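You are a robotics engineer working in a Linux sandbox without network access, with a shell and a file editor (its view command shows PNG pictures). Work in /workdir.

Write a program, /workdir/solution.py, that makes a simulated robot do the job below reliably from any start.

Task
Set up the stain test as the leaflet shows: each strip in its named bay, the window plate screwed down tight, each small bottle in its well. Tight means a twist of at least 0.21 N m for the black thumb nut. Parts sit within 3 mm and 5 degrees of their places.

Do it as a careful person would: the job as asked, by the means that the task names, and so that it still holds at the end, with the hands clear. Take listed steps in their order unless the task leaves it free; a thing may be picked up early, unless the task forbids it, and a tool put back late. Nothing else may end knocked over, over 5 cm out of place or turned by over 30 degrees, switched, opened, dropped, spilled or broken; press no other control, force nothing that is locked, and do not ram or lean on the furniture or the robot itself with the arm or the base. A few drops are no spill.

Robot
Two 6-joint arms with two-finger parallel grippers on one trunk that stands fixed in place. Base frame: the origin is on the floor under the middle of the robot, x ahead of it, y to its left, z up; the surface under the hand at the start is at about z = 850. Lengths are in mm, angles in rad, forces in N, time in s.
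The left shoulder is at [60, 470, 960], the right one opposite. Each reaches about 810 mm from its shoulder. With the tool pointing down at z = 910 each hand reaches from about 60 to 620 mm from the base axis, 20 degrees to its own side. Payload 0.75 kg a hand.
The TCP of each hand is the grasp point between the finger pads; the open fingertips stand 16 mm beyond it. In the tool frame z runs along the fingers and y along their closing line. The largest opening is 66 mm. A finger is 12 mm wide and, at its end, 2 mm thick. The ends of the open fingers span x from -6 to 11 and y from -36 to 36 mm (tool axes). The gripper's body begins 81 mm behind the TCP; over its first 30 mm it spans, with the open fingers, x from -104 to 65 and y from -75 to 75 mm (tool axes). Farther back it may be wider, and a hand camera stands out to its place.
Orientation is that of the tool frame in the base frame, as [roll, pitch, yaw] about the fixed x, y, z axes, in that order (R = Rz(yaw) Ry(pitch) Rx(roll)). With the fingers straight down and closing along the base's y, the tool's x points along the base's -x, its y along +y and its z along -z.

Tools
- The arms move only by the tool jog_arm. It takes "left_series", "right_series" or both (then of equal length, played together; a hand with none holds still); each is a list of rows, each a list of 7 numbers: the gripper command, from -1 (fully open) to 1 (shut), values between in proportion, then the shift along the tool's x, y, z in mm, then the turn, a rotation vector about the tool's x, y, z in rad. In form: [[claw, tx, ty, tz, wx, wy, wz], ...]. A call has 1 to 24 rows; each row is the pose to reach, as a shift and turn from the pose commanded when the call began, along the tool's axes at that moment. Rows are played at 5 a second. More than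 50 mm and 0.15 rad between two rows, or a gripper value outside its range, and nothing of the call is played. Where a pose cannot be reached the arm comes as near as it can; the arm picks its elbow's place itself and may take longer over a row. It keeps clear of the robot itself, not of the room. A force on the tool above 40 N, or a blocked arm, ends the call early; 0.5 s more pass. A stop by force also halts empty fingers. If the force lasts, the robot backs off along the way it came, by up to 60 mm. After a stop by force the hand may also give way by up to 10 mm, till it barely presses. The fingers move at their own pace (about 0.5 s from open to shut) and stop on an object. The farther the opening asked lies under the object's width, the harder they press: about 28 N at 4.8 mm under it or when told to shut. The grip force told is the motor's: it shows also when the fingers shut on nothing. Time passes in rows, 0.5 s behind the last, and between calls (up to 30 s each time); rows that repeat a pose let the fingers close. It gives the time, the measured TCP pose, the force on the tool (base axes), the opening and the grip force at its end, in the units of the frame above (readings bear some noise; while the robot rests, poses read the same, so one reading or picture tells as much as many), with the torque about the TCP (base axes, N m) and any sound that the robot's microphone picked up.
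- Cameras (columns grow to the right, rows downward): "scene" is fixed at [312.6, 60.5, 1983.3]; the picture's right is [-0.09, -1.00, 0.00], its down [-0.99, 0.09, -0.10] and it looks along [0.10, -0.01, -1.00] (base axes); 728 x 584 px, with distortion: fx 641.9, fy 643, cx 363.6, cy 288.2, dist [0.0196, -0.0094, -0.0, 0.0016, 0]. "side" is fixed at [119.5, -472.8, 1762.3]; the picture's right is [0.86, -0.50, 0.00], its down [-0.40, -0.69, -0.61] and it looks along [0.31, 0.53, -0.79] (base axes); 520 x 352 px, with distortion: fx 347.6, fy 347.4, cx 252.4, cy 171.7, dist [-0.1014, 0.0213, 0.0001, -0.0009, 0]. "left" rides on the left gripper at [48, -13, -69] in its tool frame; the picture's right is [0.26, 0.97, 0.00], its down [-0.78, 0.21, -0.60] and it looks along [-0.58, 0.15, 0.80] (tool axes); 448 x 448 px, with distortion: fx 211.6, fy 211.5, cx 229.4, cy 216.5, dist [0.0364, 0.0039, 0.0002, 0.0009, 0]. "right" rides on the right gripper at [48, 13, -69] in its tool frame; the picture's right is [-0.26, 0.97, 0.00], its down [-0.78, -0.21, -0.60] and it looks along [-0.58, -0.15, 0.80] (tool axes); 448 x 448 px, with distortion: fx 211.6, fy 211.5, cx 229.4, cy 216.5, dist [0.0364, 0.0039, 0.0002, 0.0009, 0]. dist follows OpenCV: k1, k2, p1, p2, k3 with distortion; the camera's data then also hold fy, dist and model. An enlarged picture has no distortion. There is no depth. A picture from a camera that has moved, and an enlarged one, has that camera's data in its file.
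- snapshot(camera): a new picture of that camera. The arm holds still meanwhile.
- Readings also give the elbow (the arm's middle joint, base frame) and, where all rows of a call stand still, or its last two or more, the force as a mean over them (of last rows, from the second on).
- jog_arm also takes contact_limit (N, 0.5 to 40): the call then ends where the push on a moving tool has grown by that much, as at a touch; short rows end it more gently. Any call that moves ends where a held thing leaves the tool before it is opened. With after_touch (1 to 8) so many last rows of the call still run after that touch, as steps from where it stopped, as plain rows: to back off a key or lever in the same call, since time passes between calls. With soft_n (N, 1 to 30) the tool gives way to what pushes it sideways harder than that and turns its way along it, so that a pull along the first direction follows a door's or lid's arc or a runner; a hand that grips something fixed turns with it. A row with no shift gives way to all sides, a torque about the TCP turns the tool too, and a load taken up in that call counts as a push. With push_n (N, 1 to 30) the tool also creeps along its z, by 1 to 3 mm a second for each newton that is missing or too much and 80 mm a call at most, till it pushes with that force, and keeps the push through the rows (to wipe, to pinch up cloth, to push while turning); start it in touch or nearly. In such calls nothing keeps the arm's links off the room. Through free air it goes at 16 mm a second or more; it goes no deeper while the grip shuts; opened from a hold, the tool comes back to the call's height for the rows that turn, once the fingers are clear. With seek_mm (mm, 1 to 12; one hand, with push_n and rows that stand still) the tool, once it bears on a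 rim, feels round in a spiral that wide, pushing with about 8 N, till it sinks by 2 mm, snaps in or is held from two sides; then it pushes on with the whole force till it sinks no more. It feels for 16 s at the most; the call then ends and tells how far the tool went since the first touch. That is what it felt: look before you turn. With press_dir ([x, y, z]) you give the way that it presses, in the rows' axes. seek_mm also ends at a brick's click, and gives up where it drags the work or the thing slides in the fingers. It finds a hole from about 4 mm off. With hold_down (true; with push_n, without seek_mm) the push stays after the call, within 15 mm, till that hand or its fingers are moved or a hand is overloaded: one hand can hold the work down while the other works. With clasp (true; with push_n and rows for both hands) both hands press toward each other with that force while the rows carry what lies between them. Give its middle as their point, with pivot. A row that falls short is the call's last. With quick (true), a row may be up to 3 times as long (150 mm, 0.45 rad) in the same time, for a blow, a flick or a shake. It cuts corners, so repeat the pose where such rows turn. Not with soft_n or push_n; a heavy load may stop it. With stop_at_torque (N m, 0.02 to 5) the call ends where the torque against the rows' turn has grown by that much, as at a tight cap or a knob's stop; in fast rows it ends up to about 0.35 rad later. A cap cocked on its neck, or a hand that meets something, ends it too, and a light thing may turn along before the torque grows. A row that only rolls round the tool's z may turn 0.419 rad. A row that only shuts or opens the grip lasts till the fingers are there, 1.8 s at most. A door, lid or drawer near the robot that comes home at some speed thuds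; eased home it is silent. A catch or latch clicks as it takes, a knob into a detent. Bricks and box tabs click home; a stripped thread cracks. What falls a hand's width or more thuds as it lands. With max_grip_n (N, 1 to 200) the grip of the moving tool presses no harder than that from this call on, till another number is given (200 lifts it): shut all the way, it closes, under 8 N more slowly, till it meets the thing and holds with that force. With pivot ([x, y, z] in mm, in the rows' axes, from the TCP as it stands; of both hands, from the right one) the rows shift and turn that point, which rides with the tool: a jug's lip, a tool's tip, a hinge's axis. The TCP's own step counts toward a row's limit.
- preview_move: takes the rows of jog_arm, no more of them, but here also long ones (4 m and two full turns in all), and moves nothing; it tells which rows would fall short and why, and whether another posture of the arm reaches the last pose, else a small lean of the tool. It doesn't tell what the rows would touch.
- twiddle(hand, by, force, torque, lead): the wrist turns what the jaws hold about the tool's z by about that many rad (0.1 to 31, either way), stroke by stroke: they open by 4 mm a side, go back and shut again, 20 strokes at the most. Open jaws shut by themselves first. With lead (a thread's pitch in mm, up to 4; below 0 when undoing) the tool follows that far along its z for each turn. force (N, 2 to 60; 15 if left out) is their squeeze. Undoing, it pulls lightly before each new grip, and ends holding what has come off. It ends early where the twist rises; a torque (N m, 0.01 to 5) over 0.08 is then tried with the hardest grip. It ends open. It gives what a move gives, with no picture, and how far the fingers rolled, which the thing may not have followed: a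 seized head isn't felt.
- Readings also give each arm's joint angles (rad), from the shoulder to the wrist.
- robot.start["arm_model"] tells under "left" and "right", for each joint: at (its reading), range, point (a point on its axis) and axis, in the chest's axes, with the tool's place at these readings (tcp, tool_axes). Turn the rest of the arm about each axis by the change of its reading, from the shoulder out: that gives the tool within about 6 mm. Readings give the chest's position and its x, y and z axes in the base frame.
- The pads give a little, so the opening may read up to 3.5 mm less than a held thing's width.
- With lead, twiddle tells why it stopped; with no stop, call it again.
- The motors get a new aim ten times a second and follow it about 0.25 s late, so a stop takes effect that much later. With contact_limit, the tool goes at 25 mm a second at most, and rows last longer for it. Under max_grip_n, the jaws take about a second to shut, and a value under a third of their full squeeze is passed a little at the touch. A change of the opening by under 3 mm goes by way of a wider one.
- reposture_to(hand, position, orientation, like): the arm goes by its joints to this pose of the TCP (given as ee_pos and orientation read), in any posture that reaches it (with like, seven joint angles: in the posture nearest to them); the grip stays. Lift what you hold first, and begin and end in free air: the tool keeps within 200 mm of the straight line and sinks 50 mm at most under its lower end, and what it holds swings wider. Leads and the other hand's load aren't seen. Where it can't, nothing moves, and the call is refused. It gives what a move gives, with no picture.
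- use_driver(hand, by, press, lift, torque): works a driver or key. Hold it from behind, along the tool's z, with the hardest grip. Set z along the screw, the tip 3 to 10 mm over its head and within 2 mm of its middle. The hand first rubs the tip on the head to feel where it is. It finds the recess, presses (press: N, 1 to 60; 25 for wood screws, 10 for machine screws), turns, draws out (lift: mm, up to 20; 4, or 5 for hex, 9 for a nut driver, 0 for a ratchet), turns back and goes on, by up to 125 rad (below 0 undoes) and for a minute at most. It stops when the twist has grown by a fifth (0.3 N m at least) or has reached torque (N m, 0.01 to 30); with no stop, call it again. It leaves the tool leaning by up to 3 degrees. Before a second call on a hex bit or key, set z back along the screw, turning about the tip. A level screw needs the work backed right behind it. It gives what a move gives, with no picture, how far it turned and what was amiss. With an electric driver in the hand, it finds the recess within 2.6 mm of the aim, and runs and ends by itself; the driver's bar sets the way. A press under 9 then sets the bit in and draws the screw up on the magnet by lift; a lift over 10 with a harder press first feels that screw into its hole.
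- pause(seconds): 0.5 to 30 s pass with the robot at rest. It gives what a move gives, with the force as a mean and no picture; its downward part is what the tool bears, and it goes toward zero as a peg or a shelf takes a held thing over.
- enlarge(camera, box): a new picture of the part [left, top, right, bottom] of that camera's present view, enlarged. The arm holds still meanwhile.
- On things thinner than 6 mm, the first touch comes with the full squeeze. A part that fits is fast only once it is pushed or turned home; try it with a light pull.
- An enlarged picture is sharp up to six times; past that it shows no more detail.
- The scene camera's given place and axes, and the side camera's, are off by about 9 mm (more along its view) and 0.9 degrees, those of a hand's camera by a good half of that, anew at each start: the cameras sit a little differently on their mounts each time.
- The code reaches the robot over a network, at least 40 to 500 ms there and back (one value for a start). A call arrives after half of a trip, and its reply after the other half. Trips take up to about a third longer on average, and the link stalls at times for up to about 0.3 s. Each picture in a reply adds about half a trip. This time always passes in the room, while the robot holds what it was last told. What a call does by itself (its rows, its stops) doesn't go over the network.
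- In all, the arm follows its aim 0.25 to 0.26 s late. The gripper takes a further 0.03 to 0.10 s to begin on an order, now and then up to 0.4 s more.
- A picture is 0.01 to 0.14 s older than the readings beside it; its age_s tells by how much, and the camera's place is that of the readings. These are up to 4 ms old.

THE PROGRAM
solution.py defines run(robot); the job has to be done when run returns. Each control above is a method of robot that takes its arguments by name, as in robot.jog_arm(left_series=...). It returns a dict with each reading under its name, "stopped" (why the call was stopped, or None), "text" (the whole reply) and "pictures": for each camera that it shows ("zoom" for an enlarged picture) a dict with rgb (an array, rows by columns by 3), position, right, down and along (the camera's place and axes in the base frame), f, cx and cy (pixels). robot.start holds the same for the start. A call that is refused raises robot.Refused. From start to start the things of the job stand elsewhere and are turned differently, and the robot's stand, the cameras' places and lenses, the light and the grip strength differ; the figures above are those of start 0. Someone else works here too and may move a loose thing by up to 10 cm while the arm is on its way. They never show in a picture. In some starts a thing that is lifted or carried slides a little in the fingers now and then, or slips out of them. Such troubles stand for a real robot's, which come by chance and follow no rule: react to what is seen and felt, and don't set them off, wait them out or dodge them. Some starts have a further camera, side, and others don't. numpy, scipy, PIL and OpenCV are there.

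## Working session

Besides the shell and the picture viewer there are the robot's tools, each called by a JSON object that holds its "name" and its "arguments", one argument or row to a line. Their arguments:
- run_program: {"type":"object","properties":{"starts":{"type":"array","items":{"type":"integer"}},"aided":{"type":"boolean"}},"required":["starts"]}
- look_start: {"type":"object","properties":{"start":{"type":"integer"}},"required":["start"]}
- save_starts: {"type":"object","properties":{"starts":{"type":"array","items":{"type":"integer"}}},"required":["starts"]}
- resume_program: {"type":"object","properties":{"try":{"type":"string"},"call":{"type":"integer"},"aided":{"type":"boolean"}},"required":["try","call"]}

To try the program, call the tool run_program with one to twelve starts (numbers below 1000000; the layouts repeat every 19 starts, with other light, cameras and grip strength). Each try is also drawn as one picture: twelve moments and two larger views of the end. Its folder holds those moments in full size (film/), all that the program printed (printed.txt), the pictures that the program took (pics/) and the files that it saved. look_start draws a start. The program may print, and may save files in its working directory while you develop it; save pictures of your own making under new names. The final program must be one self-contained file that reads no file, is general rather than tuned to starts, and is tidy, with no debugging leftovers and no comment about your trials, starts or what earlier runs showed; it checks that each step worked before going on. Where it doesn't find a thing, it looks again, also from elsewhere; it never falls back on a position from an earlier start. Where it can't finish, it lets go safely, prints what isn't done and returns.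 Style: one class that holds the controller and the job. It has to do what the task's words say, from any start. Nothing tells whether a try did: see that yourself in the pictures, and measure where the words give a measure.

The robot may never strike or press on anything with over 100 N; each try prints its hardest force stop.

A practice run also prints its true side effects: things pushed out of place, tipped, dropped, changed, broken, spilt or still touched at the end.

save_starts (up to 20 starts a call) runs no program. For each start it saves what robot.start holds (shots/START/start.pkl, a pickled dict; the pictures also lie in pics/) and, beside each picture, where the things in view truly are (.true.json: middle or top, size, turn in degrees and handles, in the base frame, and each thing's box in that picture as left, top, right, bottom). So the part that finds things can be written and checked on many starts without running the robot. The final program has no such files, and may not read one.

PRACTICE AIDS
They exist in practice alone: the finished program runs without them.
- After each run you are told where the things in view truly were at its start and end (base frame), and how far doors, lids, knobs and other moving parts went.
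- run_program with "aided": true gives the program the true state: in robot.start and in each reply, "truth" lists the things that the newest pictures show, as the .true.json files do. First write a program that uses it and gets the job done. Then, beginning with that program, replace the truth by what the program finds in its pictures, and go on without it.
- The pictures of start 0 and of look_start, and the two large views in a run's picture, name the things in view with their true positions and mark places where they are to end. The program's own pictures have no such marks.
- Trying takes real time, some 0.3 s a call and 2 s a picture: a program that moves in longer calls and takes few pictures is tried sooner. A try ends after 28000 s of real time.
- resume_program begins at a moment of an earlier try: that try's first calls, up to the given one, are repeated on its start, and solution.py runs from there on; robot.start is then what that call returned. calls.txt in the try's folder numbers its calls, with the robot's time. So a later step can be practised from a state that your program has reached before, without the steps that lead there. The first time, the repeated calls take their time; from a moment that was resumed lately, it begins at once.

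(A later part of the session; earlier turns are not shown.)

```bash
cd /workdir; cat e.py; wc -l src/*; ls runs | tail -12
```

```text
def experiment(robot):
    Butter(robot).do_job()
   112 src/a_geom.py
   100 src/b_shape.py
   238 src/c_vision.py
   102 src/d_arm.py
   161 src/e_things.py
   108 src/f_room.py
    85 src/g_survey.py
    83 src/h0_head.py
   157 src/h1_move.py
   270 src/h2_see.py
    86 src/h3_plan.py
   227 src/h4_carry.py
    90 src/h5_screw.py
    73 src/h6_job.py
   123 src/z_wrap.py
  2015 total
025_start5
025_start6
025_start8
025_start9
026_start19
026_start20
026_start22
026_start23
026_start24
026_start26
026_start30
026_start32
```

```bash
cd /workdir; cat src/g_survey.py src/h0_head.py src/h2_see.py
```

```text
# ---------------------------------------------------------------- finding things by their colour

# Against the table: log red over green, log blue over green and log green, then the tolerances of hue and of light.
TINTS = dict(plastic=(0.3, -0.32, 0.1, 0.13, 0.45), pine=(0.45, -0.64, 0.25, 0.14, 0.4),
             composite=(0.63, -0.68, -0.3, 0.14, 0.35), metal=(0.29, -0.29, 0.05, 0.17, 0.8),
             black=(0.28, -0.25, -1.05, 0.2, 0.55), red=(1.35, -0.48, -0.9, 0.55, 0.8),
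             yellow=(0.5, -1.6, 0.05, 0.65, 0.8), wood=(0.48, -0.62, 0.35, 0.2, 0.6), paper=(0.25, -0.22, 0.9, 0.16, 0.5))
CELL = 3.0
TABLE_GRID = np.mgrid[170:860:CELL, -720:720:CELL].transpose(1, 2, 0)


def table_grid(z):
    return np.dstack([TABLE_GRID, np.full(TABLE_GRID.shape[:2], z)])


def tints(view):
    """The colour of each pixel against that of the table near by."""
    light = np.log(view.smooth + 6)
    blueness = light[..., 2] - light[..., 0]
    table = ((blueness > np.percentile(blueness, 95) - 0.22) & (view.smooth[..., 2] > 50)).astype(np.float32)
    near = lambda image: cv2.blur(cv2.blur(image, (61, 61)), (61, 61))
    overall = 0.01 * np.median(light[table > 0], 0)
    d = light - (near(light * table[..., None]) + overall) / (near(table)[..., None] + 0.01)
    return np.dstack([d[..., 0] - d[..., 1], d[..., 2] - d[..., 1], d[..., 1]]).astype(np.float32)


def marks_of(tint, material):
    """How much each pixel looks like a material, from 0 to 1."""
    *middle, hue, light = TINTS[material]
    return (1 / (1 + (((tint - middle) / [hue, hue, light]) ** 2).sum(-1) ** 3)).astype(np.float32)


def covered(view, bodies):
    """The pixels that bodies take up."""
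    mask = np.zeros(view.rgb.shape[:2], np.uint8)
    for shape, pose in bodies:
        for part in shape:
            pixels, depth = project(view, apply(pose, part.corners))
            if depth.min() > 10:
                cv2.fillConvexPoly(mask, cv2.convexHull(pixels.round().astype(np.int32)), 1)
    return mask > 0


def marks_at(view, marks, points):
    pixels, depth = project(view, points)
    return sample(marks, pixels) * (in_view(view, pixels) & (depth > 0))


def footprints(view, marks, size, heights, table, count=4):
    """Where on the table an upright box of that size, reaching over heights, best covers the marks and leaves none beside it.

    Gives score, x, y and yaw for the best few places."""
    plan, reach = np.min([marks_at(view, marks, table_grid(z)) for z in heights], 0), int((norm(size) / 2 + 15) / CELL)
    cells = CELL * np.mgrid[-reach:reach + 1, -reach:reach + 1].transpose(1, 2, 0)
    yaws = np.linspace(0, np.pi, 1 + int(abs(size[0] - size[1]) / 30) * 4 + 12 * (abs(size[0] - size[1]) > 10), False)
    scores = []
    for yaw in yaws:
        beyond = (np.abs(cells @ rot_z(yaw)[:2, :2]) - np.divide(size, 2)).max(-1)
        inside, beside = beyond < -1.5, (beyond > 3) & (beyond < 14)
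        kernel = (inside / inside.sum() - beside / beside.sum()).astype(np.float32)
        scores.append(cv2.filter2D(plan, -1, kernel, borderType=cv2.BORDER_CONSTANT))
    best, yaw = np.max(scores, 0) * table, yaws[np.argmax(scores, 0)]
    peaks = np.argwhere((best == ndimage.maximum_filter(best, int(min(size) / CELL))) & (best > 0.2))
    return sorted(((best[i, j], *TABLE_GRID[i, j], yaw[i, j]) for i, j in peaks), reverse=True)[:count]


def bare_table(view, tint):
    """For each cell of the table's grid, how far the table is bare round it."""
    bare = (tint[..., 1] - tint[..., 0] > -0.3).astype(np.float32)
    return CELL * ndimage.distance_transform_edt(np.pad(marks_at(view, bare, table_grid(TABLE)) > 0.5, 1))[1:-1, 1:-1]


def table_top(bare):
    """The cells of the grid that lie on the table, bare or not."""
    top = np.zeros(bare.shape, np.uint8)
    cv2.fillConvexPoly(top, cv2.convexHull(np.argwhere(bare > 15)[:, ::-1].astype(np.int32)), 1)
    return ndimage.binary_dilation(top, iterations=5)


def leaflet_offset(view, tint, plank_pose):
    """How far to the plank's left the middle of the leaflet stands."""
    x, y = np.mgrid[115:175:4, -600:601:4]
    paper = marks_at(view, marks_of(tint, "paper"), apply(plank_pose, np.dstack([x, y, (x - 105) * 1.35]))).mean(0)
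    return y[0, np.convolve(np.minimum(paper, 0.4), np.r_[-np.ones(8), np.ones(105), -np.ones(8)], "same").argmax()]

# ---------------------------------------------------------------- the controller and the job

# For each joint: half the band in which friction holds it, the least step worth making, the size of a free step
# (rad), its stiffness (N mm a rad) and how far a radian of it moves the hand (mm).
BAND = np.array([2.5, 19, 5, 1.5, 1.5, 1]) / 1000
SLACK = np.array([0.8, 2.5, 3, 1.5, 1.5, 2]) / 1000
EASE = np.array([10, 6, 8, 15, 15, 20]) / 1000
STIFFNESS = np.array([80, 100, 220, 12, 35, 10]) * 1000.0
LEVERS = np.array([650, 650, 500, 300, 300, 280])
PARKED = {hand: np.array([-1.6 * side, -0.47, 1.87, 0, 1.72, 0]) for hand, side in SIDE.items()}
STANDING = spread([0.5, 0.5, 0.01], [0.01, 0.01, 0.15])


class Setback(Exception):
    """A step did not go as planned."""


class Blocked(Setback):
    """No arm can get at a thing."""


class StainTest:
    def __init__(self, robot):
        self.robot, self.reading = robot, robot.start
        self.arms = [self.new_arm(hand) for hand in HANDS]
        self.plank, self.rest = make_thing("plank", plank_shape()), make_thing("plate rest", rest_shape())
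        self.plate, self.nuts = make_plate(), [make_nut(), make_nut()]
        self.strips = [make_strip(material) for material in BAYS]
        self.bottles = [make_bottle("ketchup", "red"), make_bottle("mustard", "yellow")]
        self.loose = [self.plate, *self.bottles, *self.strips, *self.nuts]
        self.bench, self.bare, self.last_sight, self.camera_fixes, self.screwed_down = [], None, None, {}, False
        self.random = np.random.default_rng(0)

    def new_arm(self, hand):
        T = forward(hand, self.joints(hand))
        mount = inv(T) @ make_view(self.reading["pictures"][hand]).pose
        return Record(hand=hand, errors=np.zeros(30), cov=np.diag(ERROR_SPREAD ** 2), seen_at=self.joints(hand),
                      given_mount=None, mount=mount, aim=T, bias=np.array([0, -20, -2, 0, 0, 0]) / 1000,
                      grip=-1.0, load=None, in_hand=None, calibrated=False)

    # ------------------------------------------------------------ readings

    def call(self, name, **arguments):
        try:
            reply = getattr(self.robot, name)(**arguments)
        except self.robot.Refused as refusal:
            raise Setback(f"the robot refused {name}: {refusal}") from None
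        if "left_ee_pos" in reply:
            self.reading = reply
        for arm in self.arms:
            if arm.load and self.opening(arm) < 3:
                thing, arm.load = arm.load, None
                thing.doubtful = True
                raise Setback(f"the {thing.name} has slipped out of the fingers")
        return reply

    def joints(self, hand):
        """The motors' angles, from the tool's pose, which is read more finely than they are."""
        R = Rotation.from_euler("xyz", self.reading[hand + "_orientation"]).as_matrix()
        return inverse(hand, frame(R, self.reading[hand + "_ee_pos"]))

    def tool(self, arm):
        return true_tool(arm, self.joints(arm.hand))

    def opening(self, arm):
        return self.reading[arm.hand + "_gripper_width"]

    def lead(self, arm):
        """How far the joints' aims lie ahead of the joints."""
        return inverse(arm.hand, arm.aim) - self.joints(arm.hand)

    def holder(self, thing):
        return next((arm for arm in self.arms if arm.load is thing), None)

    def pose_of(self, thing):
        arm = self.holder(thing)
        return self.tool(arm) @ arm.in_hand if arm else thing.pose

    def known(self, *but):
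        things = [self.plank, self.rest, *self.loose]
        return [t for t in things if t.pose is not None and not any(t is other for other in but)]

    # ------------------------------------------------------------ seeing

    def backdrop(self, *but):
        """The bodies that may hide a thing or lie behind it in a picture."""
        return [(t.shape, self.pose_of(t)) for t in self.known(*but)] + self.bench[:1]

    def snapshot(self, camera):
        return make_view(self.call("snapshot", camera=camera)["pictures"][camera])

    def hand_view(self, arm):
        """A picture from the hand at rest. The arm's local errors grow unsure with the way gone since the last one."""
        for _ in range(4):
            view, q = self.snapshot(arm.hand), self.joints(arm.hand)
            if norm((forward(arm.hand, q) @ arm.given_mount - view.pose)[:3, 3]) < 1.2:
                break
            self.call("pause", seconds=0.6)
        keep, scale = np.exp(-np.abs((q - arm.seen_at) * LEVERS).sum() / 800), np.ones(30)
        scale[LOCAL], arm.seen_at = keep, q
        arm.errors, arm.cov = arm.errors * scale, arm.cov * np.outer(scale, scale)
        arm.cov[LOCAL, LOCAL] += np.diag(ERROR_SPREAD[LOCAL] ** 2) * (1.05 - keep ** 2)
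        view.pose, view.riders = self.tool(arm) @ arm.mount, [(finger_shape(self.opening(arm)), inv(arm.mount))]
        return view

    def relocate(self, thing, pose):
        if thing is self.plank:
            for part in self.loose:
                if part.mounted:
                    part.pose = pose @ inv(thing.pose) @ part.pose
        thing.pose = pose

    def observe(self, arm, view, thing, cov):
        """Fits a thing in the hand's picture, and shares what is amiss between its pose and the arm's errors."""
        T, centre = self.tool(arm), thing.pose[:3, 3]
        J = move_twist(T[:3, 3], centre) @ error_effects(arm, self.joints(arm.hand))
        both = cov + J @ arm.cov @ J.T
        parts = [thing] + [strip for strip in self.strips if strip.mounted and thing is self.plank]
        found = fit([view], [(part.shape, part.pose) for part in parts], self.backdrop(*parts), centre, both)
        if found.share < 0.55 or found.count < 15:
            return False
        gain, seen = arm.cov @ J.T @ inv(both), inv(found.D @ thing.pose) @ T
        arm.errors, arm.cov = arm.errors - gain @ found.twist, arm.cov - gain @ (both - found.cov) @ gain.T
        self.relocate(thing, motion(cov @ inv(both) @ found.twist, centre) @ thing.pose)
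        arm.errors[LOCAL] += gap(self.tool(arm), thing.pose @ seen)
        view.pose = self.tool(arm) @ arm.mount
        return True

    def see_plank(self, arm):
        """Takes a picture from the hand and fits the plank in it, unless little of the plank is in sight."""
        view = self.hand_view(arm)
        view.sight = len(outline_samples(view, [(self.plank.shape, self.plank.pose)], self.backdrop(self.plank)).points)
        if not self.observe(arm, view, self.plank, STANDING) and view.sight > 40:
            if not self.observe(arm, view, self.plank, 400 * STANDING):
                raise Setback("the plank is not where it was")
        return view

    def see_load(self, arm, view):
        """Measures how the load lies between the pads, where it can only slide and pivot; small moves are likelier."""
        thing, T, best, most = arm.load, self.tool(arm), None, 0.45
        pose, pads = T @ arm.in_hand, apply(T, [4.8, 0, 8])
        guesses = [(0, 0, 0.4, 0), (0, 0, 2, 0.08), (0, 0, 7, 0.15)]
        guesses += [(slide, 0, 4, 0.15) for slide in np.arange(9, apply(pose, thing.corners)[:, 2].max() - pads[2], 9)]
        guesses += [(0, pivot * side, 5, 0.2) for pivot in (15, 30, 45, 60) for side in (1, -1)]
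        for slide, pivot, mm, handicap in guesses:
            if most > min(0.8, 0.95 - handicap):
                break
            guess = motion(np.r_[-slide * UP, pivot * DEG * T[:3, 1]], pads) @ pose
            found = fit([view], [(thing.shape, guess)], self.backdrop(thing), pads,
                        turned(spread([mm, 0.25, mm], [0.25, 1.6 * mm, 0.15]), T[:3, :3]), tries=2)
            if found.share - handicap > most:
                best, most = found.D @ guess, found.share - handicap
        if best is not None:
            arm.in_hand = inv(T) @ best
        return best is not None

    def look_at(self, arm, target, distance, turn=0.0):
        """Brings the hand's camera to face target from that far or farther, the hand turned by about turn."""
        away, arm.grip = target - SHOULDER[arm.hand], grip_for(OPENING)
        ways = np.array(list(product(np.arange(-45, 46, 15), np.arange(-20, 31, 10)))) * DEG
        T = np.array([frame(rot_z(np.arctan2(away[1], away[0]) + yaw) @ rot([0, -lean, 0]) @ DOWN) for yaw, lean in ways])
        for distance in np.arange(distance, 450, 40):
            poses = shifted(T, target - T[:, :3, :3] @ apply(arm.mount, [0, 0, distance]))
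            cost = strain(arm, poses) + crowding(arm, poses, OPENING, self.obstacles(arm, margin=distance / 10), [0])
            if np.isfinite(cost.min()):
                return self.travel(arm, motor_angles(arm, poses[(cost + ((ways[:, 0] - turn) / 0.3) ** 2).argmin()]))
        raise Blocked(f"the {arm.hand} hand can't get a view")

    def see_fingers(self, arm):
        """Learns from the fingers in its picture where the hand's camera really sits."""
        self.call("pause", seconds=1.0)
        view, fingers = self.snapshot(arm.hand), finger_shape(self.opening(arm))
        given, best, most = inv(forward(arm.hand, self.joints(arm.hand))) @ view.pose, None, 0.75
        for depth in (0, 6, -6, 12, -12, 18, -18):
            view.pose = given @ flat(0, 0, depth)
            found = fit([view], [(fingers, np.eye(4))], [], view.pose[:3, 3], spread(4.5, 0.35))
            if found.share > most:
                best, most = inv(found.D) @ view.pose, found.share
            if most > 0.9:
                break
        if best is None:
            raise Setback(f"the {arm.hand} camera does not show the fingers clearly")
        arm.given_mount, arm.mount = given, best

    def calibrate(self, arm):
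        """Learns an arm's errors from three looks at the plank."""
        for y, distance, turn in ((110, 320, self.random.uniform(-0.2, 0.2)), (60, 230, 0.6), (130, 190, -0.6)):
            self.look_at(arm, apply(self.plank.pose, [0, SIDE[arm.hand] * y, PLANK_TOP]), distance, turn)
            if arm.given_mount is None:
                self.see_fingers(arm)
            self.see_plank(arm)
        arm.calibrated = True
        self.park(arm)

    def guesses(self, view, tint, thing, others):
        """Poses at which a view may show a thing, each with a handicap: where it last was, and where its colour lies."""
        if thing.pose is not None:
            yield thing.pose, 0
        marks = marks_of(tint, thing.material)
        if thing is self.plank:
            marks = np.max([marks, marks_of(tint, "red"), marks_of(tint, "yellow"), 0.6 * marks_of(tint, "black")], 0)
        else:
            marks = marks * ~covered(view, others)
        part = thing.shape[0]
        z = TABLE + self.rest.size[2] * (thing is self.plate)
        heights = z + part.centre[2] + np.array([0, part.half[2]])
        places = footprints(view, marks, 2 * part.half[:2], heights, table_top(self.bare))
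        for (score, x, y, yaw), turn in product(places, (0, np.pi) if thing is self.plank else (0,)):
            yield flat(x, y, z, yaw + turn), 0.4 * (places[0][0] - score)

    def search(self, view, tint, thing, others):
        """The pose that best explains a thing's colour and outline in a view, or None."""
        cov = spread([6, 6, 15], [0.7, 0.7, 4]) if thing is self.plank else spread([5, 5, 0.1], [0.1, 0.1, 6])
        best, most = None, 0.55
        solid_things = [] if thing is self.plank else [(self.plank.shape[:1], self.plank.pose, 0)]
        for pose, handicap in self.guesses(view, tint, thing, others):
            found = fit([view], [(thing.shape, pose)], others, pose[:3, 3], cov, tries=2)
            if found.share - handicap > most and gaps(apply(found.D @ pose, thing.bulk), np.zeros(1), solid_things).min() > -6:
                best, most = found.D @ pose, found.share - handicap
            if most > 0.82:
                break
        return best

    def fixed_view(self, camera):
        """A picture from a fixed camera, and its tints. The plank tells the first time where the camera really sits."""
        view = self.snapshot(camera)
        view.pose, tint = self.camera_fixes.get(camera, np.eye(4)) @ view.pose, tints(view)
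        if self.bare is None:
            self.bare = bare_table(view, tint)
        if camera not in self.camera_fixes:
            seen = self.search(view, tint, self.plank, [])
            if seen is None:
                raise Setback(f"the {camera} camera does not show the plank")
            if self.plank.pose is None:
                self.plank.pose = flat(*seen[:2, 3], TABLE, yaw_of(seen))
            self.camera_fixes[camera] = self.plank.pose @ inv(seen)
            view.pose = self.camera_fixes[camera] @ view.pose
        if not self.bench:
            self.bench = bench(self.plank.pose, leaflet_offset(view, tint, self.plank.pose))
        return view, tint

    def other_views(self):
        """Pictures of the table from elsewhere than above: from the side, if there is such a camera, and from the hands."""
        if "side" in self.robot.start["pictures"]:
            yield self.fixed_view("side")
        for arm in self.arms:
            for x, y in ((-60, 130), (-60, 400), (100, 350)):
                self.look_at(arm, apply(self.plank.pose, [x, SIDE[arm.hand] * y, 0]), 370)
                view = self.hand_view(arm)
                yield view, tints(view)
            self.park(arm)

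    def survey(self):
        """Parks the arms, and finds the plank and every thing that can still move."""
        for arm in self.arms:
            self.park(arm)
        view, tint = self.fixed_view("scene")
        self.bare = bare_table(view, tint)
        seen = self.search(view, tint, self.plank, [(t.shape, t.pose) for t in self.loose if t.mounted])
        if seen is not None and norm((seen - self.plank.pose)[:2, 3]) + 200 * abs(yaw_of(seen @ inv(self.plank.pose))) > 9:
            self.relocate(self.plank, flat(*seen[:2, 3], TABLE, yaw_of(seen)))
        for thing in self.loose:
            if not thing.mounted and not thing.doubtful:
                self.find(view, tint, thing)
        if not all(arm.calibrated for arm in self.arms):
            return
        for thing in sorted(self.loose, key=lambda thing: thing.mounted):
            if thing.doubtful or (thing.mounted and not self.stays_put(view, thing)):
                self.track_down(thing, view, tint)
        self.last_sight = view

    def find(self, view, tint, thing):
        """Finds a thing where it was, or standing elsewhere on the table."""
        thing.pose = self.search(view, tint, thing, self.backdrop(thing))
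        thing.doubtful = thing.pose is None
        if thing is self.plate and not thing.doubtful and abs(thing.pose[2, 3] - TABLE - self.rest.size[2]) < 1:
            self.rest.pose = shifted(thing.pose, -self.rest.size[2] * UP)

    def stays_put(self, view, thing):
        """Whether a mounted thing is held in its place, or else is still seen there."""
        held = [(self.strips, self.plate.mounted), ([self.plate], any(nut.mounted for nut in self.nuts)), (self.nuts, thing.turns > 1)]
        return (any(fast and any(thing is t for t in things) for things, fast in held)
                or fit([view], [(thing.shape, thing.pose)], self.backdrop(thing), thing.pose[:3, 3], spread([2, 2, 0.1], 0.5)).share > 0.4)

    def lying_guesses(self, view, marks, thing):
        """Poses in which a thing may have come to lie where a view shows marks, the best marked first."""
        others, guesses = [(t.shape, t.pose) for t in self.known(thing)], []
        for rest in thing.rests:
            size, height = np.ptp(apply(rest, thing.shape[0].corners), axis=0), TABLE + apply(rest, thing.centre)[2]
            for score, x, y, yaw in footprints(view, marks, size[:2], [height, height + size[2] / 2], table_top(self.bare)):
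                sight = (view.pose[:3, 3] - [x, y, height]) / (view.pose[2, 3] - height)
                for turn, level in product(np.arange(0, 360, 180 if size.max() > 40 else 45) * DEG, (None, 0, 60)):
                    pose = lying = flat(x, y, TABLE, yaw + turn) @ rest
                    for _ in range(0 if level is None else 2):
                        lying = fallen(thing, shifted(pose, level * sight), others)
                        level = apply(lying, thing.centre)[2] - height
                    if not any(alike(thing, lying, other) for _, other in guesses):
                        guesses.append((score, lying))
        return [pose for _, pose in sorted(guesses, key=lambda guess: -guess[0])]

    def look_round(self, target):
        """Two pictures of a place from different sides, by the nearer hand that can get them."""
        views = []
        for arm in sorted(self.arms, key=lambda arm: norm(SHOULDER[arm.hand] - target)):
            for turn in (0.7, -0.7)[len(views):]:
                with suppress(Blocked):
                    self.look_at(arm, target, 190, turn)
                    views.append(self.see_plank(arm))
            self.park(arm)
        return views

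    def inspect(self, thing, guesses):
        """The pose, among guesses at one place or near the best of them, that the hand's pictures bear out, or None."""
        views, others = self.look_round(apply(guesses[0], thing.centre)), self.backdrop(thing)

        def judged(pose, cov, handicap):
            found = fit(views, [(thing.shape, pose)], others, apply(pose, thing.centre), cov, tries=2)
            return found.share * min(1, found.count / 50) - handicap, found.D @ pose

        if not views:
            return None
        ranked = sorted((judged(pose, spread([6, 6, 1], [0.7, 0.7, 10]), 0) for pose in guesses), key=lambda r: -r[0])
        most, best = ranked[0]
        for i in range(40):
            if most > 0.85 or (most > 0.72 and i >= 8):
                break
            pose = best if i % 2 else ranked[i // 2 % min(4, len(ranked))][1]
            shake = self.random.normal(size=6) * [3, 3, 6, 0.2, 0.2, 0.1] * (i >= 8)
            most, best = max((most, best), judged(motion(shake, apply(pose, thing.centre)) @ pose, spread(7, 10), 0.06),
                             key=lambda r: r[0])
        return best if most > 0.62 else None

    def track_down(self, thing, view, tint):
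        """Finds a thing that may lie anywhere and anyhow: by its colour on the table, by what has changed elsewhere."""
        last, thing.pose, thing.mounted, thing.doubtful = thing.pose, None, False, True
        changes = np.abs(view.smooth - (self.last_sight or view).smooth).max(-1)
        changes, elsewhere = np.clip(changes / 16 - 0.5, 0, 1).astype(np.float32), self.other_views()
        if last is not None:
            changes = np.maximum(changes, covered(view, [(thing.shape, last)]) * marks_of(tint, thing.material))
        while view:
            marks = np.where(covered(view, self.backdrop()), changes, marks_of(tint, thing.material))
            guesses = self.lying_guesses(view, marks, thing) + [last] * (last is not None)
            while guesses:
                near = [norm(apply(pose - guesses[0], thing.centre)) < 45 for pose in guesses]
                thing.pose = self.inspect(thing, list(compress(guesses, near)))
                if thing.pose is not None:
                    thing.doubtful = False
                    return self.note_seat(thing, thing.pose)
                guesses = list(compress(guesses, np.logical_not(near)))
            (view, tint), changes, last = next(elsewhere, (None, None)), np.float32(0), None
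        raise Setback(f"the {thing.name} is not to be seen")
```

```bash
cd /workdir; cat src/a_geom.py src/b_shape.py src/c_vision.py
```

```text
from collections import Counter
from contextlib import suppress
from functools import partial
from itertools import compress, product
from types import SimpleNamespace as Record

import cv2
import numpy as np
from numpy.linalg import inv, norm
from scipy import ndimage
from scipy.optimize import linprog
from scipy.spatial import ConvexHull
from scipy.spatial.transform import Rotation

# ---------------------------------------------------------------- rigid motions

DEG = np.pi / 180
UP = np.array([0.0, 0.0, 1.0])


def frame(R=None, p=None):
    T = np.eye(4)
    if R is not None:
        T[:3, :3] = R
    if p is not None:
        T[:3, 3] = p
    return T


def rot(v):
    return cv2.Rodrigues(np.asarray(v, float))[0]


def rot_log(R):
    return Rotation.from_matrix(R).as_rotvec()


def rot_z(a):
    c, s = np.cos(a), np.sin(a)
    return np.array([[c, -s, 0], [s, c, 0], [0, 0, 1.0]])


def skew(v):
    return np.array([[0, -v[2], v[1]], [v[2], 0, -v[0]], [-v[1], v[0], 0.0]])


def wrap(a, period=2 * np.pi):
    return (a + period / 2) % period - period / 2


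def unit(v):
    v = np.asarray(v, float)
    return v / np.maximum(norm(v, axis=-1, keepdims=True), 1e-9)


def apply(T, points):
    return np.asarray(points, float) @ T[:3, :3].T + T[:3, 3]


def flat(x, y, z, yaw=0.0):
    """A level pose."""
    return frame(rot_z(yaw), [x, y, z])


def yaw_of(T):
    return np.arctan2(T[1, 0] - T[0, 1], T[0, 0] + T[1, 1])


def tilt_of(T):
    return np.arccos(np.clip(T[..., 2, 2], -1, 1))


def shifted(T, shift, turn=np.zeros(3)):
    """One pose or many, shifted and turned in place."""
    T = T.copy()
    T[..., :3, 3] += shift
    if np.any(turn):
        T[..., :3, :3] = rot(turn) @ T[..., :3, :3]
    return T


def motion(twist, centre):
    """The rigid motion that turns by twist[3:] about centre and shifts by twist[:3]."""
    R = rot(twist[3:])
    return frame(R, centre + twist[:3] - R @ centre)


def gap(A, B):
    """Shift and turn, in the common frame, that take pose A to pose B."""
    return np.r_[B[:3, 3] - A[:3, 3], rot_log(B[:3, :3] @ A[:3, :3].T)]


def blend(A, B, s):
    return motion(gap(A, B) * s, A[:3, 3]) @ A


def move_twist(source, target):
    """Matrix that restates a small twist about the point source as one about the point target."""
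    M = np.eye(6)
    M[:3, 3:] = -skew(target - source)
    return M


def spread(mm, deg):
    """Covariance of a twist from standard deviations (one number or three each)."""
    return np.diag(np.r_[np.broadcast_to(mm, 3), np.broadcast_to(deg, 3) * DEG] ** 2.0)


def turned(cov, R):
    M = np.kron(np.eye(2), R)
    return M @ cov @ M.T

# ---------------------------------------------------------------- shapes of the things

COLOURS = dict(table=(88, 118, 152), wood=(215, 170, 112), black=(42, 41, 40), finger=(36, 34, 33),
               red=(165, 36, 26), yellow=(200, 158, 24), plastic=(140, 136, 124), pine=(205, 172, 108),
               composite=(135, 84, 48), metal=(150, 142, 134), steel=(160, 135, 105), paper=(228, 220, 208))
MATERIALS = list(COLOURS)


def box_outline(x, y, size_x, size_y):
    return np.array([x, y]) + np.array([[-1, -1], [1, -1], [1, 1], [-1, 1]]) * [size_x / 2, size_y / 2]


def round_outline(x, y, radius, n=32):
    a = 2 * np.pi * np.arange(n) / n
    return np.c_[x + radius * np.cos(a), y + radius * np.sin(a)]


def prism_planes(outline, z0, z1):
    side = unit(np.roll(outline, -1, 0) - outline)
    n = np.c_[side[:, 1], -side[:, 0]]
    walls = np.c_[n, np.zeros(len(n)), -(n * outline).sum(1)]
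    return np.vstack([walls, [0, 0, 1, -z1], [0, 0, -1, z0]])


def edge_rows(a, b, outward, cone, radius, step):
    """Samples along an edge: point, tangent, outward direction, cosine of its normal cone, rounding."""
    n = max(1, int(round(norm(b - a) / step)))
    points = a + (b - a) * ((np.arange(n) + 0.5) / n)[:, None]
    return np.c_[points, np.tile(np.r_[unit(b - a), unit(outward), cone, radius], (n, 1))]


def prism_edges(outline, z0, z1, bevel, step, hole=False, top_only=False):
    """Edge samples of a prism, or of a hole through one; an outline of many corners stands for a circle."""
    count, sign, rows = len(outline), -1 if hole else 1, []
    centre, circle = outline.mean(0), count > 12
    for a, b in zip(outline, np.roll(outline, -1, 0)):
        along = unit(b - a)
        out = sign * np.array([along[1], -along[0]])
        bulge = norm(a - centre) - norm((a + b) / 2 - centre) if circle else 0
        inset = out * (bevel - sign * bulge)
        for z, up in [(z1 - bevel, 1)] + ([] if top_only else [(z0 + bevel, -1)]):
            rows.append(edge_rows(np.r_[a - inset, z], np.r_[b - inset, z], np.r_[out, up],
                                  -0.5 if top_only else 0.7, bevel, step))
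    if hole or top_only or z1 - z0 < 7:
        return np.vstack(rows)
    if circle:
        uprights = [(centre, out, 0.7071, norm(outline[0] - centre)) for out in round_outline(0, 0, 1, 4)]
    else:
        half = np.cos(np.pi / count)
        outs = unit(unit(outline - np.roll(outline, 1, 0)) + unit(outline - np.roll(outline, -1, 0)))
        uprights = [(c - out * bevel / half, out, half, bevel) for c, out in zip(outline, outs)]
    rows += [edge_rows(np.r_[c, z0 + bevel + 1], np.r_[c, z1 - bevel - 1], np.r_[out, 0], cone, radius, step)
             for c, out, cone, radius in uprights]
    return np.vstack(rows)


def prism(material, outline, z0, z1, holes=(), bevel=0.0, step=3.0, top_only=False, use_edges=True):
    edges = [prism_edges(outline, z0, z1, bevel, step, False, top_only)]
    edges += [prism_edges(h, z0, z1, 0.0, step, True, top_only) for h in holes]
    coarse = lambda o: o[::2] if len(o) > 12 else o
    corners = np.vstack([np.c_[outline, np.full(len(outline), z)] for z in (z0, z1)])
    return solid(material, prism_planes(coarse(outline), z0, z1), corners,
                 np.vstack(edges) if use_edges else np.zeros((0, 11)),
                 [prism_planes(coarse(h), z0 - 1, z1 + 1) for h in holes])


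def solid(material, planes, corners, edges, holes=()):
    centre = (corners.min(0) + corners.max(0)) / 2
    return Record(material=MATERIALS.index(material), planes=planes, holes=holes, edges=edges, corners=corners,
                  centre=centre, radius=norm(corners - centre, axis=1).max(), half=corners.max(0) - centre,
                  round=len(corners) > 16)


def hull(material, corners, edges=np.zeros((0, 11))):
    corners = np.asarray(corners, float)
    return solid(material, np.unique(ConvexHull(corners).equations.round(5), axis=0), corners, edges)


def cone(material, z0, r0, z1, r1, step=2.5):
    """A slim cone, with samples along its sides and across its tip."""
    sides = np.vstack([edge_rows(z0 * UP + 2 * UP, z1 * UP - UP, np.r_[out, 0], 0.7071, 0, step)
                       for out in round_outline(0, 0, 1, 4)])
    sides[:, 10] = np.interp(sides[:, 2], [z0, z1], [r0, r1])
    ends = [np.c_[round_outline(0, 0, r, 12), np.full(12, z)] for z, r in ((z0, r0), (z1, r1))]
    return hull(material, np.vstack(ends), np.vstack([sides, prism_edges(round_outline(0, 0, r1, 16), z1 - 1, z1, 0, step)[::2]]))


def wedge(material, tip, base, step=2.0):
    """The solid between two quadrilaterals, with samples on its long edges and round its tip."""
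    tip, base = np.asarray(tip, float), np.asarray(base, float)
    middle, following = (tip.mean(0) + base.mean(0)) / 2, [1, 2, 3, 0]
    faces = unit(np.cross(base[following] - tip, tip[following] - base))
    faces *= np.sign((faces * (tip - middle)).sum(1))[:, None]
    end = unit(np.cross(tip[2] - tip[0], tip[3] - tip[1]))
    end *= np.sign(end @ (tip[0] - middle))
    edges = [(tip[i], base[i], faces[i], faces[i - 1]) for i in range(4)]
    edges += [(tip[i], tip[following[i]], faces[i], end) for i in range(4)]
    rows = [edge_rows(a, b, m + n, unit(m + n) @ m, 0.0, step) for a, b, m, n in edges]
    return hull(material, np.vstack([tip, base]), np.vstack(rows))

# ---------------------------------------------------------------- fitting shapes to pictures


def make_view(picture):
    """A pinhole view of a picture; pose takes camera axes (right, down, along) to the base frame.

    Its riders are the bodies that move with the camera, with their poses in its axes."""
    rgb, f = np.ascontiguousarray(picture["rgb"]), float(picture["f"])
    cx, cy = float(picture["cx"]), float(picture["cy"])
    if picture.get("dist") is not None:
        K = np.array([[f, 0, cx], [0, picture.get("fy", f), cy], [0, 0, 1]])
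        maps = cv2.initUndistortRectifyMap(K, np.asarray(picture["dist"], float), None,
                                           np.array([[f, 0, cx], [0, f, cy], [0, 0, 1]]), rgb.shape[1::-1], cv2.CV_32F)
        rgb = cv2.remap(rgb, *maps, cv2.INTER_CUBIC, borderMode=cv2.BORDER_REPLICATE)
    axes = np.array([picture["right"], picture["down"], picture["along"]], float).T
    u, _, vt = np.linalg.svd(axes)
    return Record(rgb=rgb, smooth=cv2.GaussianBlur(rgb.astype(np.float32), (0, 0), 0.8), f=f,
                  centre=np.array([cx, cy]), size=np.array(rgb.shape[1::-1]), riders=[],
                  pose=frame(u @ vt, picture["position"]))


def project(view, points):
    local = apply(inv(view.pose), points)
    return view.centre + view.f * local[..., :2] / np.maximum(local[..., 2:], 1e-3), local[..., 2]


def in_view(view, pixels, margin=0):
    return ((pixels >= margin) & (pixels <= view.size - 1 - margin)).all(-1)


def sample(image, pixels):
    pixels = np.asarray(pixels, np.float32)
    grid = pixels.reshape(len(pixels), -1, 2)
    values = cv2.remap(image, grid, None, cv2.INTER_LINEAR, borderMode=cv2.BORDER_REPLICATE)
    return values.reshape(pixels.shape[:-1] + image.shape[2:])


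def span_inside(planes, origin, directions):
    """Where rays enter and leave a convex body."""
    rate = directions @ planes[:, :3].T
    t = -(planes[:, :3] @ origin + planes[:, 3]) / np.where(np.abs(rate) < 1e-9, 1e-9, rate)
    entering = rate <= -1e-9
    return np.where(entering, t, -np.inf).max(1), np.where(entering, np.inf, t).min(1)


def cast(bodies, origin, directions):
    """First hit of each ray among bodies (pairs of shape and pose): distance, material and body number."""
    depth = np.full(len(directions), np.inf)
    material, owner = np.zeros(len(directions), int), np.full(len(directions), -1)
    for number, (shape, pose) in enumerate(bodies):
        o, d = apply(inv(pose), origin), directions @ pose[:3, :3]
        for part in shape:
            to = part.centre - o
            near = np.flatnonzero(to @ to - np.maximum(d @ to, 0) ** 2 < part.radius ** 2)
            enter, leave = span_inside(part.planes, o, d[near])
            for hole in part.holes:
                start, end = span_inside(hole, o, d[near])
                enter = np.where((start <= enter) & (enter < end), end, enter)
            hit = (enter < leave) & (enter > 0) & (enter < depth[near])
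            depth[near[hit]], material[near[hit]], owner[near[hit]] = enter[hit], part.material, number
    return depth, material, owner


def contrast_table():
    """For each pair of materials the change of colour that marks their border (zero: no usable border)."""
    table = np.zeros((len(MATERIALS), len(MATERIALS), 3))
    for (i, a), (j, b) in product(enumerate(MATERIALS), repeat=2):
        ca, cb = np.array(COLOURS[a], float), np.array(COLOURS[b], float)
        dark = [m in ("black", "finger") for m in (a, b)]
        if i == j or all(dark) or "steel" in (a, b) or (a == "black" and b in ("plastic", "pine", "composite")):
            continue
        if any(dark):
            table[i, j] = unit(ca - cb)
        elif a in ("red", "yellow") and b != a:
            table[i, j] = unit(unit(ca) * (unit(ca) @ cb) - cb)
        elif norm(unit(ca) - unit(cb)) > 0.13:
            table[i, j] = 1.6 * unit(unit(ca) - unit(cb))
    return table


CONTRAST = contrast_table()
METAL, FINGER, STEEL, PAPER, *BRIGHT = (MATERIALS.index(m) for m in ("metal", "finger", "steel", "paper", "red", "yellow"))


def outline_samples(view, bodies, others, limit=700):
    """The points of the bodies' outlines that the view shows, each with its normal and colour change."""
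    origin, rows, kinds = view.pose[:3, 3], [], []
    for number, (shape, pose) in enumerate(bodies):
        R = pose[:3, :3]
        for part in shape:
            e = part.edges
            rows.append(np.c_[apply(pose, e[:, :3]), e[:, 3:6] @ R.T, e[:, 6:9] @ R.T, e[:, 9:], np.arange(len(e))])
            kinds += [(number, part.material)] * len(e)
    e, kinds = np.vstack(rows), np.array(kinds)
    sight = e[:, :3] - origin
    across = np.cross(e[:, 3:6], unit(sight))
    normal = unit(across)
    facing = (normal * e[:, 6:9]).sum(1)
    crease = e[:, 9] < 0
    sideways = e[:, 6:9] - np.outer(np.ones(len(e)), bodies[0][1][:3, 2]) * (e[:, 6:9] @ bodies[0][1][:3, 2])[:, None]
    normal *= np.sign(np.where(crease, (normal * sideways).sum(1), facing))[:, None]
    distance = norm(sight, axis=1)
    lean = np.clip(e[:, 10] / np.maximum(distance * norm(across, axis=1), 1e-6), 0, 0.9)[:, None]
    inward = unit(sight - e[:, 3:6] * (sight * e[:, 3:6]).sum(1)[:, None])
    normal = normal * np.sqrt(1 - lean ** 2) - inward * lean
    points = e[:, :3] + normal * e[:, 10:11]
    pixels, depth = project(view, points)
    keep = np.flatnonzero((np.abs(facing) > e[:, 9]) & (depth > 15) & in_view(view, pixels, 4)
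                          & (norm(across, axis=1) > 0.25))
    keep = keep[np.linspace(0, len(keep) - 1, min(len(keep), 2 * limit)).astype(int)]
    points, normal, kinds, distance = points[keep], normal[keep], kinds[keep], distance[keep]
    side = np.maximum(0.6 + 0.5 * np.minimum(e[keep, 10], 2), 2.0 * distance / view.f)[:, None] * normal
    everything, n = [*bodies, *others, *((shape, view.pose @ pose) for shape, pose in view.riders)], len(points)
    probes = np.vstack([points - side, points + side, points + 2.5 * side, points - 2.0 * side])
    reach, material, owner = cast(everything, origin, unit(probes - origin))
    inner, outer = material[:n], material[n:2 * n]
    metal = ((inner == METAL) | (outer == METAL) | (outer == PAPER)) & ~np.isin(inner, BRIGHT)
    colour = CONTRAST[inner, outer]
    good = (owner[:n] == kinds[:, 0]) & (inner == kinds[:, 1]) & (reach[:n] > distance - 25)
    good &= (norm(colour, axis=1) > 0) | (metal & (outer != STEEL))
    good &= (reach[n:2 * n] > distance - 6) & (material[2 * n:3 * n] == outer) & (material[3 * n:] == inner)
    good &= (outer != FINGER) | (inner == FINGER)
    good = np.flatnonzero(good)
    good = good[np.linspace(0, len(good) - 1, min(len(good), limit)).astype(int)]
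    return Record(points=points[good], normals=normal[good], colour=colour[good], metal=metal[good],
                  index=keep[good])


def image_normals(view, points, normals):
    pixels, depth = project(view, points)
    n = normals @ view.pose[:3, :3]
    return pixels, unit(n[:, :2]), view.f / np.maximum(depth * norm(n[:, :2], axis=1), 1e-3)


def edge_response(change, samples):
    """How well changes of colour (samples by places by 3) fit the border expected at each sample."""
    return np.where(samples.metal[:, None], 0.8 * norm(change, axis=-1), np.einsum("nkc,nc->nk", change, samples.colour))


def find_edges(view, samples, D, reach):
    """Distance in pixels from each sample, moved by D, to its edge in the picture, and that edge's strength."""
    points, normals = apply(D, samples.points), samples.normals @ D[:3, :3].T
    pixels, across, scale = image_normals(view, points, normals)
    steps = np.arange(-int(reach) - 3, int(reach) + 4)
    line = pixels[:, None] + steps[None, :, None] * across[:, None]
    beside = 1.2 * across[:, None, ::-1] * [1, -1]
    profile = sum(sample(view.smooth, line + k * beside) for k in (-1, 0, 1)) / 3
    response = edge_response((profile[:, :-2] - profile[:, 2:]) / 2, samples)
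    left, mid, right = response[:, :-2], response[:, 1:-1], response[:, 2:]
    offsets = steps[2:-2]
    merit = np.where((mid >= left) & (mid > right), np.sqrt(np.maximum(mid, 0)), 0) * np.exp(-0.7 * (offsets / reach) ** 2)
    rows, best = np.arange(len(points)), merit.argmax(1)
    l, m, r = left[rows, best], mid[rows, best], right[rows, best]
    offset = offsets[best] + np.clip(0.5 * (l - r) / np.minimum(l - 2 * m + r, -1e-6), -0.5, 0.5)
    strength = np.where((merit[rows, best] > 0) & in_view(view, pixels, 3), m, 0)
    return offset, strength, points, normals * scale[:, None]


def best_shifts(view, samples, reach, count):
    """The picture shifts, up to reach pixels, at which the outline meets the most edges."""
    pick = np.linspace(0, len(samples.points) - 1, min(len(samples.points), 220)).astype(int)
    few = Record(colour=samples.colour[pick], metal=samples.metal[pick])
    pixels, across, _ = image_normals(view, samples.points[pick], samples.normals[pick])
    step = max(1.5, reach / 16)
    soft = cv2.GaussianBlur(view.smooth, (0, 0), 0.7 * step)
    axis = np.arange(-int(reach / step), int(reach / step) + 1) * step
    shifts = np.stack(np.meshgrid(axis, axis), -1).reshape(-1, 2)
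    at, probe = pixels[:, None] + shifts, 1.3 * step * across[:, None]
    response = edge_response(sample(soft, at - probe) - sample(soft, at + probe), few)
    score = (np.clip(response / 45, -0.3, 1) * in_view(view, at)).mean(0) - 0.04 * (shifts ** 2).sum(1) / reach ** 2
    score = score.reshape(len(axis), -1)
    peaks = np.flatnonzero(score == ndimage.maximum_filter(score, 5))
    return shifts[peaks[np.argsort(-score.ravel()[peaks])][:count]]


def refine(views, samples, twist, centre, prior, reaches):
    """Robust Gauss-Newton steps on the twist; returns it with the information that the edges gave."""
    information, found, total = np.zeros((6, 6)), 0.0, 0
    for reach in reaches:
        D = motion(twist, centre)
        J, offset, strength = [], [], []
        for view, s in zip(views, samples):
            if len(s.points):
                o, m, points, normals = find_edges(view, s, D, reach)
                J.append(np.c_[normals, np.cross(points - centre - twist[:3], normals)])
                offset.append(o)
                strength.append(m)
        J, offset, strength = np.vstack(J), np.concatenate(offset), np.concatenate(strength)
        trust = np.clip((strength - 1.2) / 5, 0, 1) / (0.25 + len(J) / 60)
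        step = np.zeros(6)
        for width in np.array([1.0, 0.6, 0.4, 0.3]) * max(reach, 2.5):
            weight = trust / (1 + ((offset - J @ step) / width) ** 2) ** 2 * min(1, (4 / reach) ** 2)
            information = J.T @ (J * weight[:, None])
            step = np.linalg.solve(information + prior, J.T @ (weight * offset) - prior @ twist)
        twist = twist + step
        found, total = ((strength > 2.0) / (1 + ((offset - J @ step) / 1.3) ** 4)).sum(), len(J)
    return Record(twist=twist, information=information, count=found, share=found / max(total, 1))


def fit(views, bodies, others, centre, cov, tries=3):
    """The rigid motion D of the bodies, about centre and within cov, that best explains the views.

    share is the part of the expected outline that was found, information what the edges tell of the twist."""
    centre, prior = np.asarray(centre, float), inv(cov)
    moved = lambda D: [(shape, D @ pose) for shape, pose in bodies]

    def samples_at(twist):
        D, sets = motion(twist, centre), []
        for view in views:
            s = outline_samples(view, moved(D), others)
            s.points, s.normals = apply(inv(D), s.points), s.normals @ D[:3, :3]
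            sets.append(s)
        return sets

    best = Record(twist=np.zeros(6), information=np.zeros((6, 6)), count=0.0, share=0.0, merit=-np.inf)
    first = samples_at(best.twist)
    view, s = max(zip(views, first), key=lambda pair: len(pair[1].points))
    if len(s.points) >= 8:
        middle = s.points.mean(0)
        J = view.f / project(view, middle)[1] * view.pose[:3, :2].T @ move_twist(centre, middle)[:3]
        seen = J @ cov @ J.T + 0.25 * np.eye(2)
        reach = float(np.clip(3 * np.sqrt(np.linalg.eigvalsh(seen)[-1]), 4, 0.3 * view.size[0]))
        for shift in best_shifts(view, s, reach, tries):
            twist = cov @ J.T @ np.linalg.solve(seen, shift)
            for reaches in ([min(12, 3 + reach / 3), min(8, 3 + reach / 6)], [6, 4], [3, 3]):
                sets = samples_at(twist)
                if sum(len(s.points) for s in sets) < 8:
                    break
                result = refine(views, sets, twist, centre, prior, reaches)
                twist = result.twist
            else:
                result.merit = result.share * min(1, result.count / 30) - 0.004 * twist @ prior @ twist
                best = max(best, result, key=lambda r: r.merit)
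                if best.merit > 0.8:
                    break
    best.D, best.cov = motion(best.twist, centre), inv(best.information + prior)
    return best
```

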